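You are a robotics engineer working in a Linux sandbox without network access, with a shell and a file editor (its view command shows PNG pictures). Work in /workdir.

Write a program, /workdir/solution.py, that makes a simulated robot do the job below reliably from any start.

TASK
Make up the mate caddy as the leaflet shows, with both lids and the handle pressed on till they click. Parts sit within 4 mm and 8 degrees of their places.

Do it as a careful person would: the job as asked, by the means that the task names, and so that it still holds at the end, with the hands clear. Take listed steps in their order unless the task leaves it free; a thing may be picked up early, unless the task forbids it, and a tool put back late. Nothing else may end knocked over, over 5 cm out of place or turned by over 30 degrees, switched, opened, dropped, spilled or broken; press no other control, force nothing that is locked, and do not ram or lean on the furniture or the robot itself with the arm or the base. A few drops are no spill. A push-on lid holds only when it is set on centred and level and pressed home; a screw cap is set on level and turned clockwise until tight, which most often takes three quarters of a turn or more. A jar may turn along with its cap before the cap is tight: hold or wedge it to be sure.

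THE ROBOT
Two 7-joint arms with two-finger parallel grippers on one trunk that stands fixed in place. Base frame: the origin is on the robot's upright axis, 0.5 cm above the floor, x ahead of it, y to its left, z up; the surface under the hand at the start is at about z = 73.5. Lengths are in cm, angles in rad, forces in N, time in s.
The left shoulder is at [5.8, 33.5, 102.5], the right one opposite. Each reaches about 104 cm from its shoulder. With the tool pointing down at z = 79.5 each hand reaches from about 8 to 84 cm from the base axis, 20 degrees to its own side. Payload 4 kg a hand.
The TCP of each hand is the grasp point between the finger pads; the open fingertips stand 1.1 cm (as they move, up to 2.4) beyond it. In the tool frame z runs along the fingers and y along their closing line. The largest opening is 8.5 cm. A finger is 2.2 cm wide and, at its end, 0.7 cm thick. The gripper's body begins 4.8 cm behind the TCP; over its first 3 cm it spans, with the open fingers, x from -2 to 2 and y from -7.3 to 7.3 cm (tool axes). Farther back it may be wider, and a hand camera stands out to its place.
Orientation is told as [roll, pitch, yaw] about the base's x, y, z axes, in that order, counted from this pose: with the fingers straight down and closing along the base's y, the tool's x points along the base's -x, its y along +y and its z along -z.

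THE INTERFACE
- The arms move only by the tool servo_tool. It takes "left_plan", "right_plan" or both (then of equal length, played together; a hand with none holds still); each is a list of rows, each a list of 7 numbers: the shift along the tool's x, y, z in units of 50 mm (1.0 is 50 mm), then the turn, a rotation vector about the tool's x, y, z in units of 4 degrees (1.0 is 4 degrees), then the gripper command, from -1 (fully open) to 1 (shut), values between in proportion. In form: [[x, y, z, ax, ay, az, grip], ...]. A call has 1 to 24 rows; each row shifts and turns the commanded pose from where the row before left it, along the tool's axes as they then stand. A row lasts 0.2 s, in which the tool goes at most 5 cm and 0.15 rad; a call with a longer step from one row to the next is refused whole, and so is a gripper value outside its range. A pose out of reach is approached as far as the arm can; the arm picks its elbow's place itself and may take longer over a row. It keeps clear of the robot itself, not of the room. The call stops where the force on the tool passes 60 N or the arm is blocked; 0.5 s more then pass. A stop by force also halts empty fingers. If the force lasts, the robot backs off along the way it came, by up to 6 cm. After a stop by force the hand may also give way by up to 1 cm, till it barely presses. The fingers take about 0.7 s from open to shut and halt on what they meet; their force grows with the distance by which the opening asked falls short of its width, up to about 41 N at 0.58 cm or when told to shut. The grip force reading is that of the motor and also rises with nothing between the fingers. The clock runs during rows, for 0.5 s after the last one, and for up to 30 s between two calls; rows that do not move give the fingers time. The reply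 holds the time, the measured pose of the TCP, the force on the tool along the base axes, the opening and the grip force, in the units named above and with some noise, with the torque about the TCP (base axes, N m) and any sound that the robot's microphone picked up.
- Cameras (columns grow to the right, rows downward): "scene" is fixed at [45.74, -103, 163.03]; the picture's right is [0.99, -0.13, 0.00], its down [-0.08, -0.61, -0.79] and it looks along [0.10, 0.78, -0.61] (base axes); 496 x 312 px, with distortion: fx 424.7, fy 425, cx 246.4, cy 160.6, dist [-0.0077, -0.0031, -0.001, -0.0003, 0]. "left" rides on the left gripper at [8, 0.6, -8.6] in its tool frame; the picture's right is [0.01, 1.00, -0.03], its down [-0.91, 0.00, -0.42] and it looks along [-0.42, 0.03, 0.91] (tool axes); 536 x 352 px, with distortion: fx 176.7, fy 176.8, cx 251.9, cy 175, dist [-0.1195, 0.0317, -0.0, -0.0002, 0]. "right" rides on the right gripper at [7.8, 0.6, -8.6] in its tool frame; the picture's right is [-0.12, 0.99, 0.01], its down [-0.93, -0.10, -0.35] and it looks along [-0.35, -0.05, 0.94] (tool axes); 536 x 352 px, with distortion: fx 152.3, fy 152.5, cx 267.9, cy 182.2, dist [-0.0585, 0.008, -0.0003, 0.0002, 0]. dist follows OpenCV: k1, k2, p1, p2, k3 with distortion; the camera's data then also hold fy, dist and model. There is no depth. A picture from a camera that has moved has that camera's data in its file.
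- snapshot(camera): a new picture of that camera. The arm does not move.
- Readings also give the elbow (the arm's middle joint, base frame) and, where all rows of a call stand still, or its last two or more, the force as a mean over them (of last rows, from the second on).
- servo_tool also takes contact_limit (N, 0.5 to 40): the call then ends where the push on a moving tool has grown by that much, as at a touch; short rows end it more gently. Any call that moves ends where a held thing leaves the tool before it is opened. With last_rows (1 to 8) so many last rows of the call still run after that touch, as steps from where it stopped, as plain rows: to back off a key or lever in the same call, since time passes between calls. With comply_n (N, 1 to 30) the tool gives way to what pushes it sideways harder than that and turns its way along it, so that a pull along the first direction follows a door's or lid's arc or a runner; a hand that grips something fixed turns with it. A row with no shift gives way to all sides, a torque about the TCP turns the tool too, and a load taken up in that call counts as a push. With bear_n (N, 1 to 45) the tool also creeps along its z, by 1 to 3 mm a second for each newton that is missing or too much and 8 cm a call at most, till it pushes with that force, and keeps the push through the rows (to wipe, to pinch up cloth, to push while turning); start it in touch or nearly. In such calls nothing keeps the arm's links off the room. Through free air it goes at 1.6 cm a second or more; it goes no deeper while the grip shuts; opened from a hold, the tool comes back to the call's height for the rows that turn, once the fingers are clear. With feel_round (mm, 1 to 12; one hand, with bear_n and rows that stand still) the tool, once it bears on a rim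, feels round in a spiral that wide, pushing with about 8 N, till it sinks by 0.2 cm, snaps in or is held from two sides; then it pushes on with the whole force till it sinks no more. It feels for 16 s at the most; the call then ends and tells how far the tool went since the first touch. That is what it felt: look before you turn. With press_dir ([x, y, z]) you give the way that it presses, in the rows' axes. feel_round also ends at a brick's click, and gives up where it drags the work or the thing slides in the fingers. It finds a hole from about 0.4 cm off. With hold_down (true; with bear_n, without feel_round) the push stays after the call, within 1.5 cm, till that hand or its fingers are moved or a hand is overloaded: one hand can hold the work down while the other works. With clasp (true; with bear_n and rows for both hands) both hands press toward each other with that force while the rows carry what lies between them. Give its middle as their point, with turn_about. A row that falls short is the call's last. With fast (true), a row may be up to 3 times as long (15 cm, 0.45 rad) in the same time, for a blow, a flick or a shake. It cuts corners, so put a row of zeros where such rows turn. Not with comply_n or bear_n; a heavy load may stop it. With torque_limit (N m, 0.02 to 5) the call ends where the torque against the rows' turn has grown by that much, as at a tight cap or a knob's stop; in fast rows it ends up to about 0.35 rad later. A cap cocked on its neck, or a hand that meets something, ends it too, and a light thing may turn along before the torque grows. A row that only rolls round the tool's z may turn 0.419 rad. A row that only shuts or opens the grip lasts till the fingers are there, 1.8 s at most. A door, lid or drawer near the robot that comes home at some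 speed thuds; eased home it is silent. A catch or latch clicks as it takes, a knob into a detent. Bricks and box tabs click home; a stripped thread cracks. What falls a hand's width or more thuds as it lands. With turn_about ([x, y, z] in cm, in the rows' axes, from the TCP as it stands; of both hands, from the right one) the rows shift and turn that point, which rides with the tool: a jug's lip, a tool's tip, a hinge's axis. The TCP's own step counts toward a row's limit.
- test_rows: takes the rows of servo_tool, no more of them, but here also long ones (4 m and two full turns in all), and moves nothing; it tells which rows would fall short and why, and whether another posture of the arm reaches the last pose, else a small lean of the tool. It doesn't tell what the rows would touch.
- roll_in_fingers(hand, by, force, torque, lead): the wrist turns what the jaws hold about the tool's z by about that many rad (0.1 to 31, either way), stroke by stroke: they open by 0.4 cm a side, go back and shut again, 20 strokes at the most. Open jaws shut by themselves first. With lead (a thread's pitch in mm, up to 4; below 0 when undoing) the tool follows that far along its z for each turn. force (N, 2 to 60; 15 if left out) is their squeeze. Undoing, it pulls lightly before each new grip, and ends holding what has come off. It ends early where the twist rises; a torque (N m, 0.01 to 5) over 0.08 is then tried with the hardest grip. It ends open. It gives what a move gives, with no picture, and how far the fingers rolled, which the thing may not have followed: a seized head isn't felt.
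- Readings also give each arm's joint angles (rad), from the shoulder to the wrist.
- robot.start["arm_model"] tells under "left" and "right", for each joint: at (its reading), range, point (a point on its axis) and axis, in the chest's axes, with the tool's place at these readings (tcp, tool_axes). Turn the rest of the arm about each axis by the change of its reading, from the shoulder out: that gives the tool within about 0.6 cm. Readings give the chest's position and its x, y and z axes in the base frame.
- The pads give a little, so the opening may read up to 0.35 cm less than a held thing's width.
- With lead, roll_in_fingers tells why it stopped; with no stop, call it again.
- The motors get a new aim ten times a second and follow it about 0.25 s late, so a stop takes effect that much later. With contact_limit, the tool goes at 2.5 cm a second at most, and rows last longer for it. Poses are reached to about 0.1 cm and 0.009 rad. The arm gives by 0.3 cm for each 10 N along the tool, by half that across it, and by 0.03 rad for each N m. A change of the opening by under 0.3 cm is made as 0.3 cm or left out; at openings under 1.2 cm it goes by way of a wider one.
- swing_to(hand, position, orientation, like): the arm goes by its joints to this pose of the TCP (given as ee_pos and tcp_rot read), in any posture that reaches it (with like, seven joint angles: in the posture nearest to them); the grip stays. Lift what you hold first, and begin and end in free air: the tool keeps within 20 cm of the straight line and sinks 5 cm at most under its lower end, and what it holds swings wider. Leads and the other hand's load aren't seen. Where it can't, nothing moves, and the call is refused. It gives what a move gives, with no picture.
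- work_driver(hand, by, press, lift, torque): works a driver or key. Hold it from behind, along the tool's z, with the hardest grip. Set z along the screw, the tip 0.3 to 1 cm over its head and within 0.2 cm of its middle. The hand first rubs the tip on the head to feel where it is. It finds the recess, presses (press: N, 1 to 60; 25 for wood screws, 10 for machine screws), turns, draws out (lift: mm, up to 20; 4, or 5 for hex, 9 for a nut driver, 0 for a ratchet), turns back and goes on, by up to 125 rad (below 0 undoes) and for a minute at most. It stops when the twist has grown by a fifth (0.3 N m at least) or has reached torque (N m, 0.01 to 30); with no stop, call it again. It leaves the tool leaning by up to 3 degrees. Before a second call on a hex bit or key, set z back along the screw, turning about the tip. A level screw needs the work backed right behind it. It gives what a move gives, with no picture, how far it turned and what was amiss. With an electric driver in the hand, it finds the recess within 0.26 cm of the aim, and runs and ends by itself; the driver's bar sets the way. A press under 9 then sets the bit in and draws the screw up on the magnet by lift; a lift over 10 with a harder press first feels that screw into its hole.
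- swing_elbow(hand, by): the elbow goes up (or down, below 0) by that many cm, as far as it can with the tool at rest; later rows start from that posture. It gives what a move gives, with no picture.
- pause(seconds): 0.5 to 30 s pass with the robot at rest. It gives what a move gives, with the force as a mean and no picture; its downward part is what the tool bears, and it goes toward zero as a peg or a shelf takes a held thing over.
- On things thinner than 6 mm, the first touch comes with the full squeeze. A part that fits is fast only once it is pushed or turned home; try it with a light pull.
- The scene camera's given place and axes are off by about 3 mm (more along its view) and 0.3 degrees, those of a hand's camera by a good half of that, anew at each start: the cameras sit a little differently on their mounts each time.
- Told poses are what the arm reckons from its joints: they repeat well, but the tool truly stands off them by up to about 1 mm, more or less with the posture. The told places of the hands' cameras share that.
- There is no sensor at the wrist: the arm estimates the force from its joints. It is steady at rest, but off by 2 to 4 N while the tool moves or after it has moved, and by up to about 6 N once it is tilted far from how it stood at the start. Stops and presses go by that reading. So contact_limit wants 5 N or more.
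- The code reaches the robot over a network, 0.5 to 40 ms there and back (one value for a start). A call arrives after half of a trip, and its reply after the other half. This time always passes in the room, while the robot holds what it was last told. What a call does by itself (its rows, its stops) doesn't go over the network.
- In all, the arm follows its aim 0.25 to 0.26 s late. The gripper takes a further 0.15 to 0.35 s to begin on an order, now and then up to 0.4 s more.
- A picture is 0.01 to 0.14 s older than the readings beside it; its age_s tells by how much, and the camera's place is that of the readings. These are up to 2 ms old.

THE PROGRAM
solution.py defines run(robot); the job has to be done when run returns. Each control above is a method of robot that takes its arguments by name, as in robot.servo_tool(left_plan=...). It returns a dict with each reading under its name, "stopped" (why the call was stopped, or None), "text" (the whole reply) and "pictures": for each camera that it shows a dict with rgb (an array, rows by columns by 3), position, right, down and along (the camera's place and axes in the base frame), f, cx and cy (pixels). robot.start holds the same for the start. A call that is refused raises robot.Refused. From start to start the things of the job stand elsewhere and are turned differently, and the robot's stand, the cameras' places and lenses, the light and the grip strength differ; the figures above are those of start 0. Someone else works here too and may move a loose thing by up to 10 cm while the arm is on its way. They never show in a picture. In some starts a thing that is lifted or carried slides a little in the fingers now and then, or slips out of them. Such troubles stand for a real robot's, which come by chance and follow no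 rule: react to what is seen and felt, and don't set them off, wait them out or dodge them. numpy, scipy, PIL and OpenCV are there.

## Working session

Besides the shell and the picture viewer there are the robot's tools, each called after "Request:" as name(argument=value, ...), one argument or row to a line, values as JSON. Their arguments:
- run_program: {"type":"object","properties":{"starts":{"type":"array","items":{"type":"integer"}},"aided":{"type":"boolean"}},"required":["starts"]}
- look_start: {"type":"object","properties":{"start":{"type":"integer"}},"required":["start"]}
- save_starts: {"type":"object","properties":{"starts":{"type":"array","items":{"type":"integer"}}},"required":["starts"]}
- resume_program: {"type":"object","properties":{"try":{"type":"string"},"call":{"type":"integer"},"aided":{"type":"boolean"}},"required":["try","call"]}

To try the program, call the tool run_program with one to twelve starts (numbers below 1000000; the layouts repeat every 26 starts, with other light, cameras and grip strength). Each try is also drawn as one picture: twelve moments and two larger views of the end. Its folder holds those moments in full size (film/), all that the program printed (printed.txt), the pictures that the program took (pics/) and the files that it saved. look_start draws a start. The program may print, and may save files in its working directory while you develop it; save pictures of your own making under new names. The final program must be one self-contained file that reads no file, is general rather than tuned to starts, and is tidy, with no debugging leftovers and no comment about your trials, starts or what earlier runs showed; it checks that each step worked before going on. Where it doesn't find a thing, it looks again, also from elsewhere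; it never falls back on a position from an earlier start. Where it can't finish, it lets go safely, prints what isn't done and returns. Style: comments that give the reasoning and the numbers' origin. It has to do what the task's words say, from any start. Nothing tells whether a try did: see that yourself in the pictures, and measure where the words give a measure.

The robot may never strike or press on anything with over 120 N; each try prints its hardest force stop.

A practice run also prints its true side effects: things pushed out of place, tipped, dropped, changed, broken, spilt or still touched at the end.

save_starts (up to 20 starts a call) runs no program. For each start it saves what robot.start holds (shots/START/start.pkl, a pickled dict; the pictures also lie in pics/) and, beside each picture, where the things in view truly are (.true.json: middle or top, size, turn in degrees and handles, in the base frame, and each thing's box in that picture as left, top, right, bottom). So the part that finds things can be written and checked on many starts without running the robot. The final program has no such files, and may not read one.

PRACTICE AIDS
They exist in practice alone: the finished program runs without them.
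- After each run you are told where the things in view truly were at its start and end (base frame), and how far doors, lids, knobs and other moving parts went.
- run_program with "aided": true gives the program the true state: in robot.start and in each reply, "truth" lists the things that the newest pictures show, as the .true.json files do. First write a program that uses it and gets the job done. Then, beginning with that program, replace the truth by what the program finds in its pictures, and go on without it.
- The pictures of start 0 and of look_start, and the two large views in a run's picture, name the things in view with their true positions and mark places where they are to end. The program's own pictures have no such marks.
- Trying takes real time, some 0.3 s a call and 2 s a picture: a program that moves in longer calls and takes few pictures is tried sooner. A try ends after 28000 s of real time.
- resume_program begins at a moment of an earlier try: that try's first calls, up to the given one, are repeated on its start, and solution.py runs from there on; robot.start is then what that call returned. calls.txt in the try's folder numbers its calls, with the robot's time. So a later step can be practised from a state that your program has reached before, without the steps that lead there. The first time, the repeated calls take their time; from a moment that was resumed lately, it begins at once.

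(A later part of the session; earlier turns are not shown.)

View /tmp/a.png

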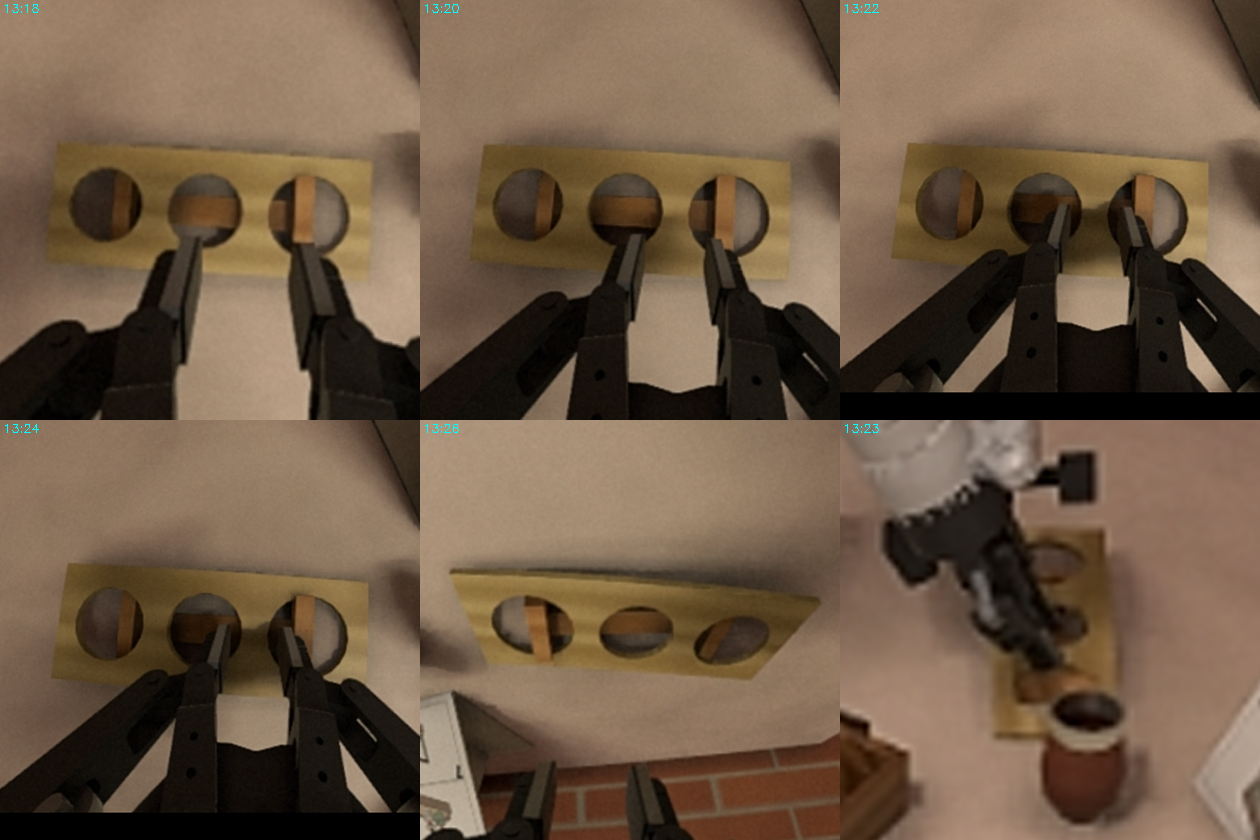

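```bash
cd /workdir/dev; wc -l src/*.py; cat src/a_geom.py src/b_shapes.py
```

```text
   99 src/a_geom.py
  268 src/b_shapes.py
  266 src/c_see.py
  327 src/c_then_scene.py
  209 src/d_arm.py
  404 src/e_plan.py
  327 src/f_job.py
 1900 total
import copy
import itertools
from contextlib import suppress
from dataclasses import dataclass, field
from functools import cache, cached_property, partial
from typing import Callable

import cv2
import numpy as np
from scipy.sparse import csr_matrix
from scipy.sparse.csgraph import dijkstra
from scipy.spatial import ConvexHull, cKDTree
from scipy.spatial.transform import Rotation

# ----------------------------------------------------------------------------
# Poses. A pose is a 4x4 matrix; lengths are in cm, angles in rad.
# ----------------------------------------------------------------------------

DEG = np.pi / 180
EX, EY, UP = np.eye(3)


def pose(at=(0, 0, 0), axes=None):
    m = np.eye(4)
    m[:3, 3] = at
    if axes is not None:
        m[:3, :3] = axes
    return m


def turn(vector):
    return Rotation.from_rotvec(vector).as_matrix()


def turn_vector(axes):
    return Rotation.from_matrix(axes).as_rotvec()


def inverse(m):
    return pose(-m[:3, :3].T @ m[:3, 3], m[:3, :3].T)


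def apply(m, points):
    """Carry points by one pose, or by each of a stack of poses."""
    points = np.asarray(points, float)
    if m.ndim == 2:
        return points @ m[:3, :3].T + m[:3, 3]
    return points @ m[:, :3, :3].transpose(0, 2, 1) + m[:, None, :3, 3]


def shifted(m, by):
    m = m.copy()
    m[..., :3, 3] += by
    return m


def nudged(m, step):
    """Shift a pose by step[:3] and turn it about its origin by step[3:]."""
    return pose(m[:3, 3] + step[:3], turn(step[3:]) @ m[:3, :3])


def offset(m, ref):
    """The step that nudges ref into m."""
    return np.r_[m[:3, 3] - ref[:3, 3], turn_vector(m[:3, :3] @ ref[:3, :3].T)]


def length(v):
    return np.linalg.norm(v, axis=-1)


def unit(v):
    v = np.asarray(v, float)
    return v / np.maximum(length(v), 1e-9)[..., None]


def lean(m):
    """Angle between a pose's z and the vertical."""
    return np.arccos(np.clip(m[..., 2, 2], -1, 1))


def tilting(a, b):
    """The least turn that takes direction a to direction b."""
    return turn(unit(np.cross(a, b)) * np.arccos(np.clip(a @ b, -1, 1)))


def spread(a, b, spacing, least=1):
    """Evenly spaced points between a and b, the ends left out."""
    a, b = np.asarray(a, float), np.asarray(b, float)
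    n = max(least, int(round(length(b - a) / spacing)))
    return a + (np.arange(n)[:, None] + 0.5) / n * (b - a)


def circle(radius, spacing):
    """Points on a level circle about the origin, and the tangents there."""
    n = max(8, int(round(2 * np.pi * radius / spacing)))
    a = np.arange(n) * 2 * np.pi / n
    return radius * np.c_[np.cos(a), np.sin(a), 0 * a], np.c_[-np.sin(a), np.cos(a), 0 * a]


# ----------------------------------------------------------------------------
# Shapes. One model serves for seeing a thing and for keeping clear of it.
# ----------------------------------------------------------------------------

def edge_table(points, tangents, face_a, face_b, sharp):
    """Rows of: point, tangent, the normals of the two faces that meet there,
    and whether it is a crease (else it shows only as an outline)."""
    columns = [np.broadcast_to(c, points.shape) for c in (points, tangents, face_a, face_b)]
    return np.c_[(*columns, np.full(len(points), float(sharp)))]


class Block:
    def __init__(self, x, y, z, place=np.eye(4)):
        low, high = np.sort([x, y, z]).T
        self.half = (high - low) / 2
        self.place = place @ pose((high + low) / 2)
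        self.back = inverse(self.place)

    def distance(self, points):
        q = np.abs(apply(self.back, points)) - self.half
        return length(np.maximum(q, 0)) + np.minimum(q.max(-1), 0)

    def edges(self, spacing):
        for k, sa, sb in itertools.product(range(3), (1, -1), (1, -1)):
            along, a, b = np.roll(np.eye(3), -k, 0) * [[1], [sa], [sb]]
            points = spread((a + b - along) * self.half, (a + b + along) * self.half, spacing)
            yield edge_table(points, along, a, b, True)


class Turned:
    """A body of revolution about its z. The profile lists (radius, height)
    from the axis at the bottom, round the outside, back to the axis."""

    CELL = 0.02  # cm; pitch of the table of distances to the profile
    FACETS = 48  # an outline is then right to 0.2 % of the radius

    def __init__(self, profile, place=np.eye(4)):
        self.profile = np.array(profile, float)
        self.place, self.back = place, inverse(place)
        self.low, self.high = self.profile.min(0), self.profile.max(0)
        ticks = [np.arange(a, b + 2 * self.CELL, self.CELL) for a, b in zip(self.low, self.high)]
        grid = np.stack(np.meshgrid(*ticks, indexing="ij"), -1)
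        gap, inside = np.full(grid.shape[:2], np.inf), np.zeros(grid.shape[:2], bool)
        for a, b in zip(self.profile, self.profile[1:]):
            share = np.clip((grid - a) @ (b - a) / ((b - a) @ (b - a)), 0, 1)
            gap = np.minimum(gap, length(grid - a - share[..., None] * (b - a)))
            if a[1] != b[1]:
                crossing = a[0] + (grid[..., 1] - a[1]) / (b[1] - a[1]) * (b[0] - a[0])
                inside ^= ((a[1] > grid[..., 1]) != (b[1] > grid[..., 1])) & (grid[..., 0] < crossing)
        self.table = np.where(inside, -gap, gap)

    def distance(self, points):
        q = apply(self.back, points)
        flat = np.stack([np.hypot(q[..., 0], q[..., 1]), q[..., 2]], -1)
        near = np.clip(flat, self.low, self.high)
        cell = np.rint((near - self.low) / self.CELL).astype(int)
        within, beyond = self.table[cell[..., 0], cell[..., 1]], length(flat - near)
        return np.where(beyond > 0, np.hypot(np.maximum(within, 0), beyond), within)

    def edges(self, spacing):
        steps = unit(np.diff(self.profile, axis=0))

        def normals(step, radial):
            return step[1] * radial - step[0] * UP

        for (r, z), before, after in zip(self.profile[1:-1], steps, steps[1:]):
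            points, tangents = circle(r, min(spacing, 0.4))
            yield edge_table(points + z * UP, tangents, normals(before, points / r),
                             normals(after, points / r), before @ after < np.cos(35 * DEG))
        half = turn(UP * np.pi / self.FACETS)
        for radial in circle(1, 2 * np.pi / self.FACETS)[0]:
            for a, b, step in zip(self.profile, self.profile[1:], steps):
                if b[1] - a[1] > spacing / 2:
                    points = spread(a[0] * radial + a[1] * UP, b[0] * radial + b[1] * UP, spacing)
                    yield edge_table(points, step[0] * radial + step[1] * UP,
                                     normals(step, half @ radial), normals(step, half.T @ radial), False)


def rod(radius, low, high, place=np.eye(4)):
    return Turned([(0, low), (radius, low), (radius, high), (0, high)], place)


class Shape:
    """Solids less hollows, with sample points along all of its edges."""

    def __init__(self, solids, hollows=(), spacing=0.4, marks=()):
        self.solids, self.hollows = solids, hollows
        tables = list(marks)
        for body in (*solids, *hollows):
            rows = np.vstack(list(body.edges(spacing)))
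            rows[:, :3] = apply(body.place, rows[:, :3])
            rows[:, 3:12] = (rows[:, 3:12].reshape(-1, 3) @ body.place[:3, :3].T).reshape(-1, 9)
            if body in hollows:  # its rims lie where it breaks out of the first solid
                levels = np.clip(rows[:, 2], 0, 2 * solids[0].half[2])
                kept = (levels == rows[:, 2]) | (rows[:, 5] == 0)
                rows[:, 2] = levels
                rows = rows[kept]
            if isinstance(body, Block) or body in hollows:
                rows = self.true_edges(rows)
            tables.append(rows)
        rows = np.vstack(tables)
        self.points, self.tangents, self.face_a, self.face_b = np.split(rows[:, :12], 4, 1)
        self.sharp = rows[:, 12] > 0
        self.low, self.high = self.points.min(0), self.points.max(0)
        self.middle = (self.low + self.high) / 2
        self.skin = self.points[np.unique(np.rint(self.points / 1.5), axis=0, return_index=True)[1]]

    def true_edges(self, rows):
        """Where bodies join, many of their right-angled edges are none of the
        whole. A true one has material in one or three of its four quarters."""
        signs = np.array([(1, 1), (1, -1), (-1, 1), (-1, -1)])
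        filled = np.array([self.distance(rows[:, :3] + 0.06 * (a * rows[:, 6:9] + b * rows[:, 9:12])) < 0
                           for a, b in signs])
        count = filled.sum(0)
        outward = np.where((count == 1)[:, None], -signs[filled.argmax(0)], signs[filled.argmin(0)])
        rows[:, 6:12] *= np.repeat(outward, 3, 1)
        return rows[count % 2 == 1]

    def distance(self, points):
        d = np.min([body.distance(points) for body in self.solids], 0)
        for body in self.hollows:
            d = np.maximum(d, -body.distance(points))
        return d

    def facing(self, eyes):
        """For each eye: which samples lie on an outline, and which on a crease
        that is turned towards it."""
        a = eyes @ self.face_a.T > (self.points * self.face_a).sum(1)
        b = eyes @ self.face_b.T > (self.points * self.face_b).sum(1)
        return a != b, a & b & self.sharp

    def hides(self, points, eye):
        """Which lines of sight from the points to the eye pass through it."""
        way = unit(eye - points)
        way[way == 0] = 1e-9
        ends = np.sort([(self.low - points) / way, (self.high - points) / way], 0)
        first = np.maximum(ends[0].max(1), 0.1)
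        last = np.minimum(ends[1].min(1), length(eye - points))
        pace = 0.15  # less than the thinnest wall
        ray, k = np.nonzero(np.arange(0, max(np.max(last - first, initial=0), pace), pace)
                            < (last - first)[:, None])
        struck = self.distance(points[ray] + (first[ray] + k * pace)[:, None] * way[ray]) < -0.025
        return np.bincount(ray[struck], minlength=len(points)) > 0


# The parts at scale 1, measured in close pictures; the set as a whole comes
# some percent larger or smaller. Each has its origin in the middle of its
# underside. The box's x points to the end with the tube, the plate's x to the
# large well.
WELLS = [(-7.47, 2.68), (-0.38, 2.68), (7.0, 2.95)]  # x and radius
TUBE = np.array([8.5, -6.25, 0])
FLOOR, LEDGE, WALL = 0.8, 3.6, 5.0  # heights in the box
TIN_HEIGHT, PLUG = 7.8, 0.7  # a lid's plug goes that far into its tin
BAR_HEIGHT, SOCKET_FLOOR = 16.0, 1.4
BOARD_HEIGHT = 1.2

BOX = Shape(
    [Block((-12.4, 12.4), (-5.2, 5.2), (0, WALL)),
     Block((-13.7, 13.7), (-1.33, 1.33), (1.0, WALL)),
     Turned([(0, 0), (1.05, 0), (1.05, 6), (0.75, 6), (0.75, FLOOR), (0, FLOOR)], pose(TUBE))],
    [Block((-11.7, 11.7), (-4.5, 4.5), (LEDGE, 9)),
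     *(Block((-10.9, 10.9), (-4.5, 4.5), z) for z in ((FLOOR, 9), (LEDGE - 0.5, LEDGE))),
     *(Block((12.65 * end, 13.45 * end), (-1.1, 1.1), (SOCKET_FLOOR, 9)) for end in (1, -1))],
    spacing=0.5)
PLATE = Shape([Block((-11.53, 11.53), (-4.33, 4.33), (0, 0.6))],
              [rod(r, -2, 3, pose(x * EX)) for x, r in WELLS], spacing=0.5)
TIN = Shape([Turned([(0, 0), (2.4, 0), (2.6, 0.25), (2.6, TIN_HEIGHT), (2.4, TIN_HEIGHT),
                     (2.4, 0.3), (0, 0.3)])])
LID = Shape([Turned([(0, 0), (2.05, 0), (2.28, 0.25), (2.28, PLUG), (2.7, PLUG), (2.7, 1.05), (0.77, 1.25),
                     (0.79, 2.68), (0.69, 2.8), (0, 2.8)])], spacing=0.25)


def collar_mark(radius, height):
    points, tangents = circle(radius, 0.4)
    return edge_table(points + height * UP, tangents, points / radius, points / radius, True)


GOURD = Shape([Turned([(0, 0), (1.7, 0), (2.62, 1.6), (2.87, 3.4), (2.6, 5.4), (2.34, 6.4), (2.5, 7.8),
                       (2.15, 7.8), (2.0, 6.4), (2.4, 3.4), (2.1, 1.8), (1.3, 0.8), (0, 0.3)])],
              marks=[collar_mark(2.35, 6.4)])
BOMBILLA = Shape([Turned([(0, 0), (0.3, 0), (0.58, 0.45), (0.58, 3.45), (0.35, 3.55), (0.35, 9.5), (0.62, 9.75),
                          (0.62, 11.75), (0.35, 12.0), (0.35, 15.5), (0, 15.5)])], spacing=0.3)
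HANDLE = Shape([*(Block((12.8 * end, 13.3 * end), (-0.95, 0.95), (0, 17)) for end in (1, -1)),
                rod(0.9, -12.8, 12.8, pose(BAR_HEIGHT * UP, turn(EY * np.pi / 2)))], spacing=0.6)
BOARD = Shape([Block((-14.5, 14.5), (-6.5, 6.5), (0, BOARD_HEIGHT)),
               *(Block((12.2 * end, 13.9 * end), (1.0, 4.0), (1, 2.9)) for end in (1, -1)),
               Turned([(0, BOARD_HEIGHT), (1.3, BOARD_HEIGHT), (1.3, 5.2), (0.8, 5.2),
                       (0.8, BOARD_HEIGHT + 0.01), (0, BOARD_HEIGHT + 0.01)], pose(-4.5 * EY))], spacing=0.8)
SHEET = pose(0.5 * UP, turn(-EX * 30 * DEG))  # the leaflet leans back on its stand
LEAFLET = Shape([Block((-20.6, 20.6), (0, 0.3), (0, 29.4), SHEET)], spacing=1.5)

# How they come to lie when they topple. A lid then rests on its knob and its rim.
ON_SIDE = turn(EY * np.pi / 2)
TOPPLED = {TIN: ON_SIDE, GOURD: ON_SIDE, BOMBILLA: ON_SIDE, HANDLE: turn(EX * np.pi / 2), LID: turn(EY * 139 * DEG)}
# And how they may be tilted after a fall, leaning on something.
TUMBLES = {shape: turn(DEG * np.array([EX * a for a in rolls] + [EY * a for a in pitches]))
           for shape, rolls, pitches in ((PLATE, (0, 18, -18, 36, -36, 60, -60), (7, -7, 15, -15)),
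                                         (HANDLE, range(0, 106, 15), (8, -8)), (TIN, (), (0, 25, 60, 90, 120)),
                                         (GOURD, (), (0, 25, 60, 90, 120, 180)), (BOMBILLA, (), range(0, 145, 12)),
                                         (LID, (), (0, 20, 50, 80, 110, 139, 180)))}

GREEN, DARK, PALE, AMBER, WHITE, ODD, TABLE = range(7)  # tints; steel is only unlike what is round it


class Patch:
    """A part of a shape that has one tint: points in it, and in the air round it."""

    def __init__(self, tint, body):
        self.skin = apply(body.place, np.vstack(list(body.edges(1.0)))[:, :3])
        points = np.random.default_rng(0).uniform(self.skin.min(0) - 1.5, self.skin.max(0) + 1.5, (30000, 3))
        gaps = body.distance(points)
        self.tint = tint
        self.solid, self.air = self.scatter(points[gaps < -0.1], 28), self.scatter(points[abs(gaps - 1.3) < 0.2], 60)
        self.outward = unit(np.stack([body.distance(self.air + e) - body.distance(self.air - e)
                                      for e in 0.2 * np.eye(3)], -1))

    @staticmethod
    def scatter(points, count):
        chosen, gaps = [], np.full(len(points), np.inf)
        for _ in range(count):
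            chosen.append(points[gaps.argmax()])
            gaps = np.minimum(gaps, length(points - chosen[-1]))
        return np.array(chosen)


class Thing:
    """A thing on the table. Its pose is None while it isn't known."""

    def __init__(self, name, shape, *patches):
        self.name, self.shape, self.patches = name, shape, patches
        self.round = isinstance(shape.solids[0], Turned)
        self.pose, self.scale = None, 1.0
        self.seated = False

    def own(self, points, at=None):
        """Points of the room in the shape's own axes and units."""
        return apply(inverse(self.pose if at is None else at), points) / self.scale

    def distance(self, points, within=4.0):
        """Distance to its surface; from `within` on, only a lower bound."""
        q = self.own(points)
        d = length(q - np.clip(q, self.shape.low, self.shape.high))
        near = d < within
        d[near] = np.maximum(self.shape.distance(q[near]), np.where(d[near] > 0, d[near], -np.inf))
        return d * self.scale

    def skin(self, at):
        return apply(at, self.shape.skin * self.scale)

    def bottom(self, at):
        return apply(at, self.shape.points * self.scale)[:, 2].min()

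    def apart(self, a, b):
        """How far its ends move from pose a to pose b."""
        ends = np.array(list(itertools.product(*zip(self.shape.low, self.shape.high))))
        ends *= self.scale * (UP if self.round else 1)
        return length(apply(a, ends) - apply(b, ends)).max()

    def middle(self, at=None):
        return apply(self.pose if at is None else at, self.shape.middle * self.scale)

    def placed(self, axes, spot):
        """The pose with these axes that has its middle over the spot and its bottom level with it."""
        at = pose(spot - self.middle(pose(axes=axes)), axes)
        return shifted(at, (spot[2] - self.bottom(at)) * UP)
```

```bash
cd /workdir/dev; cat src/c_see.py
```

```text
# ----------------------------------------------------------------------------
# Seeing. Colours tell roughly where a thing is; its exact pose is the one at
# which the edges of its model fall on edges in the pictures.
# ----------------------------------------------------------------------------

def ramp(x, low, high):
    return np.clip((x - low) / (high - low), 0, 1)


def sample(image, px, how=cv2.INTER_CUBIC):
    px = px.astype(np.float32)
    return cv2.remap(image, px[..., 0], px[..., 1], how, borderMode=cv2.BORDER_REPLICATE)


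class Camera:
    def __init__(self, shift, angle):
        self.trim = np.zeros(6)  # by how much it stands off its told pose, in its own axes,
        self.doubt = np.repeat([shift, angle], 3)  # and how large that is likely to be


class View:
    """One picture, its camera's place, and what the arms cover in it."""

    def __init__(self, camera, picture, arm_balls, table):
        self.camera, self.table = camera, table
        self.posture = Camera(0.04, 0.0012)  # the error of the arm's reckoning, its own for each picture
        self.told = pose(picture["position"], np.c_[picture["right"], picture["down"], picture["along"]])
        self.take_trim()
        self.focal = np.array([picture["f"], picture.get("fy", picture["f"])])
        self.centre = np.array([picture["cx"], picture["cy"]])
        self.lens = np.array(picture.get("dist", np.zeros(5)), float)
        self.rgb = cv2.GaussianBlur(np.asarray(picture["rgb"], np.float32), (0, 0), 0.5)
        self.size = np.array(self.rgb.shape[1::-1])
        light = cv2.GaussianBlur(self.rgb.mean(2), (0, 0), 4)[..., None] + 40
        self.slopes = [cv2.Scharr(self.rgb, -1, dx, 1 - dx, scale=1 / 32) / light for dx in (1, 0)]

        # The lens formula holds only as far out as it keeps rising.
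        k1, k2, _, _, k3 = self.lens
        true = np.linspace(0, 4, 400)
        seen = np.maximum.accumulate(true * (1 + k1 * true ** 2 + k2 * true ** 4 + k3 * true ** 6))
        spots = np.stack(np.meshgrid(*(np.arange(0, n, 2) + 0.5 for n in self.size)), -1)
        spots = (spots - self.centre) / self.focal
        spots = unit(spots) * np.interp(length(spots), seen[:seen.argmax()], true[:seen.argmax()])[..., None]
        self.widest = length(spots).max()
        self.arm_range = self.range_of(arm_balls, unit(np.dstack([spots, np.ones(spots.shape[:2])])))

    def take_trim(self):
        self.pose = self.told @ nudged(np.eye(4), self.camera.trim + self.posture.trim)
        self.back, self.eye = inverse(self.pose), self.pose[:3, 3]

    def range_of(self, balls, rays):
        """Along each ray, how far it is to the nearest ball."""
        nearest = np.full(rays.shape[:2], 1e3, np.float32)
        for centre, radius in zip(apply(self.back, balls[:, :3]), balls[:, 3]):
            if length(centre) > radius + 1.5:  # else it is the camera's own housing
                along, outside = rays @ centre, centre @ centre - radius ** 2
                hit = along > np.sqrt(outside)
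                nearest[hit] = np.minimum(nearest[hit], along[hit] - np.sqrt(along[hit] ** 2 - outside))
        return cv2.erode(nearest, np.ones((3, 3), np.uint8))

    def project(self, points):
        """Pixels for points of the room, and which are in view past the arms."""
        local = apply(self.back, points)
        k1, k2, p1, p2, k3 = self.lens
        depth = np.maximum(local[..., 2], 0.5)
        x, y = local[..., 0] / depth, local[..., 1] / depth
        r = np.minimum(x * x + y * y, 50)
        gain = 1 + r * (k1 + r * (k2 + r * k3)) + 2 * (p1 * y + p2 * x)
        u = (x * gain + p2 * r) * self.focal[0] + self.centre[0]
        v = (y * gain + p1 * r) * self.focal[1] + self.centre[1]
        inside = ((depth > 0.5) & (r < self.widest ** 2)
                  & (u > 2) & (v > 2) & (u < self.size[0] - 3) & (v < self.size[1] - 3))
        arm = self.arm_range[(v * inside / 2).astype(int), (u * inside / 2).astype(int)]
        return np.stack([u, v], -1), inside & (depth * np.sqrt(1 + r) + 0.5 < arm)

    @cached_property
    def tints(self):
        """How much each pixel is of each tint. Colours are taken against the
        table's, which cancels the light and the camera's cast; the bounds lie
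        between the clusters that the materials then form (log ratios)."""
        px, seen = self.project(np.mgrid[34:88:2.0, -56:48:2.0, self.table:self.table + 0.5].reshape(3, -1).T)
        ground = np.median(sample(self.rgb, px[None, seen])[0] if seen.any() else self.rgb.reshape(-1, 3), 0)
        r, g, b = np.moveaxis(np.log((self.rgb + 6) / (ground + 6)), 2, 0)
        light, red = (r + g + b) / 3, ramp(r - g, 0.04, 0.12)
        green = ramp(g - r, 0.07, 0.17) * ramp(self.rgb[..., 1], 240, 220)
        dark = red * ramp(-light - 0.8 * (r - b), 0, 0.3)
        pale = ramp(r - b, 0.08, 0.2) * ramp(r - g, 0, 0.05) * ramp(light, -0.9, -0.55)
        amber = ramp(g - b, 0.3, 0.7) * ramp(r - g, 0, 0.08)
        around = cv2.medianBlur(self.rgb.astype(np.uint8), 61) + 6.0
        odd = ramp(length(np.log((self.rgb + 6) / around)), 0.08, 0.35)
        white = np.maximum(ramp(b - r - 0.2 * light, 0.03, 0.09) * (1 - red), 0.7 * odd * (1 - dark) * (1 - pale))
        white *= 1 - green
        plain = ramp(np.hypot(r - g, g - b), 0.16, 0.08) * ramp(light, -0.6, -0.4)
        return np.array([green, dark, pale, amber, white, odd, plain], np.float32)

    def sees(self, points, blockers):
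        """Which points are in view past the arms and these things."""
        seen = self.project(points)[1]
        for thing in blockers:
            seen[seen] = ~thing.shape.hides(thing.own(points[seen]), thing.own(self.eye))
        return seen

    def visible(self, thing, blockers):
        """The numbers of the thing's edge samples that should show."""
        outline, crease = thing.shape.facing(thing.own(self.eye))
        rows = np.flatnonzero(outline | crease)
        points = apply(thing.pose, thing.shape.points[rows] * thing.scale)
        sight = unit(points - self.eye)
        end_on = np.abs((thing.shape.tangents[rows] @ thing.pose[:3, :3].T * sight).sum(1)) > 0.97
        return rows[self.sees(points, blockers) & ~end_on]


class Matches:
    """A thing's edge samples in one view, and the picture's edges that run the
    same way on a short line across each. `slack` is how far off, in cm, the
    thing is thought to be."""

    TICKS = np.arange(-15, 16)

    def __init__(self, view, thing, rows, slack):
        self.view, self.thing = view, thing
        self.points = apply(thing.pose, thing.shape.points[rows] * thing.scale)
        tangents = thing.shape.tangents[rows] @ thing.pose[:3, :3].T
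        self.across = unit(np.cross(self.points - view.eye, tangents))
        px, ahead, aside = view.project(self.points + 0.01 * np.stack([0 * tangents, tangents, self.across]))[0]
        normal = unit(ahead - px)[:, ::-1] * (1, -1)
        zoom = ((aside - px) * normal).sum(1, keepdims=True) / 0.01  # pixels to a cm
        normal, zoom = normal * np.sign(zoom), np.maximum(np.abs(zoom), 0.1)
        blur = np.clip(slack * zoom, 0.7, 9)
        pace = np.maximum(blur / 6, 0.5)
        dx, dy = (sample(s, px[:, None] + (pace * self.TICKS)[..., None] * normal[:, None]) for s in view.slopes)
        nx, ny = normal.T.astype(np.float32)[..., None, None]
        step, skew = ((a * a) @ np.full(3, 1 / 3, np.float32) for a in (dx * nx + dy * ny, dy * nx - dx * ny))
        contrast = np.sqrt(np.maximum(step - 4 * skew, 0))[:, 1:-1]  # none left at 27 degrees askew
        before, here, after = (np.sqrt(step[:, k:k + contrast.shape[1]]) for k in range(3))
        peak = (here > before) & (here >= after)
        fine = peak * 0.5 * (after - before) / np.maximum(2 * here - before - after, 1e-6)
        self.offsets = (self.TICKS[1:-1] + fine) * pace / zoom
        # The table's mottling stays under 1 % a pixel; white against it gives 4 %.
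        self.strength = peak * ramp(contrast, 0.006, 0.02) * contrast / (contrast + 0.02)
        self.blur = blur / zoom
        # Neighbouring samples err alike, so each counts for much less than its own sharpness.
        self.noise = np.hypot(1.2 / zoom[:, 0], 0.12)

    def misses(self, moved):
        """Once the samples have moved across by that much: how far each is from
        its edge, and the weight of that."""
        gaps = self.offsets - moved[:, None]
        pull = self.strength * np.exp(-0.5 * (gaps / self.blur) ** 2)
        total = pull.sum(1) + 1e-9
        return (pull * gaps).sum(1) / total, total / (total + 0.25) / self.noise ** 2

    def found(self):
        """For each sample, how much better an edge lies on it than beside it."""
        on, *beside = ((self.strength * np.exp(-0.5 * (self.offsets / self.blur - k) ** 2)).max(1)
                       for k in (0, -6, -3, 3, 6))
        return on - np.mean(beside, 0)

    def by_thing(self):
        """How far the samples move across as the thing shifts, turns and grows."""
        arms = self.points - self.thing.pose[:3, 3]
        return np.c_[self.across, np.cross(arms, self.across), (arms * self.across).sum(1) / self.thing.scale]

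    def by_camera(self):
        axes = self.view.pose[:3, :3]
        return -np.c_[self.across @ axes, np.cross(self.points - self.view.eye, self.across) @ axes]


def match(thing, views, slack, blockers=()):
    shown = [(view, view.visible(thing, blockers)) for view in views]
    return [Matches(view, thing, rows, slack) for view, rows in shown if len(rows) > 2]


class Belief:
    """What is known of a pose beforehand. The doubts hold along and about the
    axes of `frame`; by default those of the room, through the thing's origin."""

    def __init__(self, at, shift, angle, frame=None, scale=1e-5):
        self.pose, frame = at, pose(at[:3, 3]) if frame is None else frame
        self.weigh = np.eye(7)
        self.weigh[:6, :6] = np.kron(np.eye(2), frame[:3, :3].T)
        self.weigh[:3, 3:6] = np.cross(frame[:3, 3] - at[:3, 3], frame[:3, :3].T)
        self.weigh /= np.r_[np.broadcast_to(shift, 3), np.broadcast_to(angle, 3), scale][:, None]

    def draws(self, count):
        """Poses scattered as widely as the doubts, in opposite pairs."""
        steps = np.linalg.solve(self.weigh, np.random.default_rng(1).normal(size=(7, count // 2))).T
        return [nudged(self.pose, sign * step[:6]) for step in steps for sign in (1, -1)]


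@dataclass(order=True)
class Sighting:
    support: float  # the share of the expected edges that were found, less chance
    pose: np.ndarray = field(compare=False)
    scale: float
    count: int  # how many edge samples were expected

    def beats(self, other):
        """Whether it is the better one by more than chance."""
        return self.support > other.support + max(0.03, (self.count + 25) ** -0.5)


FINE = 0.06  # cm; about how true the models are


def fit(thing, views, belief, start=None, slack=0.4, blockers=()):
    """Draw the thing's model onto the edges, with ever less slack."""
    trial = copy.copy(thing)
    trial.pose = belief.pose if start is None else start
    blockers = [trial if other is thing else other for other in blockers]
    slacks = np.geomspace(slack, FINE, 2 + int(np.log(slack / FINE) / 0.45))
    for k, slack in enumerate(slacks):
        if k in (0, len(slacks) - 2):
            shown = [(view, rows) for view in views if len(rows := view.visible(trial, blockers)) > 2]
        if not shown:
            return Sighting(0.0, trial.pose, trial.scale, 0)
        matches = [Matches(view, trial, rows, slack) for view, rows in shown]
        slopes = [m.by_thing() for m in matches]
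        off = np.r_[offset(trial.pose, belief.pose), trial.scale - thing.scale]
        step = np.zeros(7)
        for _ in range(4):
            curvature = belief.weigh.T @ belief.weigh
            pull = -curvature @ (off + step)
            for m, slope in zip(matches, slopes):
                miss, weight = m.misses(slope @ step)
                curvature += slope.T * weight @ slope
                pull += slope.T @ (weight * miss)
            step += np.linalg.solve(curvature, pull)
        trial.pose, trial.scale = nudged(trial.pose, step[:6]), trial.scale + step[6]
    found = np.concatenate([Matches(view, trial, rows, FINE).found() for view, rows in shown])
    return Sighting(found.sum() / (len(found) + 25), trial.pose, trial.scale, len(found))


def calibrate(things, views):
    """Fit the things' poses, their common scale and the cameras' true places
    all together. A camera's error turns with the hand and the things don't, so
    pictures from different sides tell them apart."""
    cameras = list(dict.fromkeys(c for view in views for c in (view.camera, view.posture)))
    columns = {owner: 1 + 6 * k + np.arange(6) for k, owner in enumerate([*things, *cameras])}
    for slack in (0.25, 0.16, 0.1, 0.07, FINE, FINE):
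        matches = [m for thing in things for m in match(thing, views, slack, things)]
        stiffness, off = np.ones(1 + 6 * len(columns)), np.zeros(1 + 6 * len(columns))
        for camera in cameras:
            stiffness[columns[camera]], off[columns[camera]] = camera.doubt ** -2, camera.trim
        for thing in things:
            if lean(thing.pose) < 0.01:  # it stands flat on the table
                stiffness[columns[thing][3:5]] = 1e8
            stiffness[columns[thing][5]] = 100
        step = np.zeros_like(off)
        for _ in range(4):
            curvature, pull = np.diag(stiffness), -stiffness * (off + step)
            for m in matches:
                used = np.r_[columns[m.thing], 0, columns[m.view.camera], columns[m.view.posture]]
                slope = np.c_[m.by_thing(), np.tile(m.by_camera(), 2)]
                miss, weight = m.misses(slope @ step[used])
                curvature[np.ix_(used, used)] += slope.T * weight @ slope
                pull[used] += slope.T @ (weight * miss)
            step += np.linalg.solve(curvature, pull)
        for thing in things:
            thing.pose, thing.scale = nudged(thing.pose, step[columns[thing]]), thing.scale + step[0]
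        for camera in cameras:
            camera.trim += step[columns[camera]]
        for view in views:
            view.take_trim()
```

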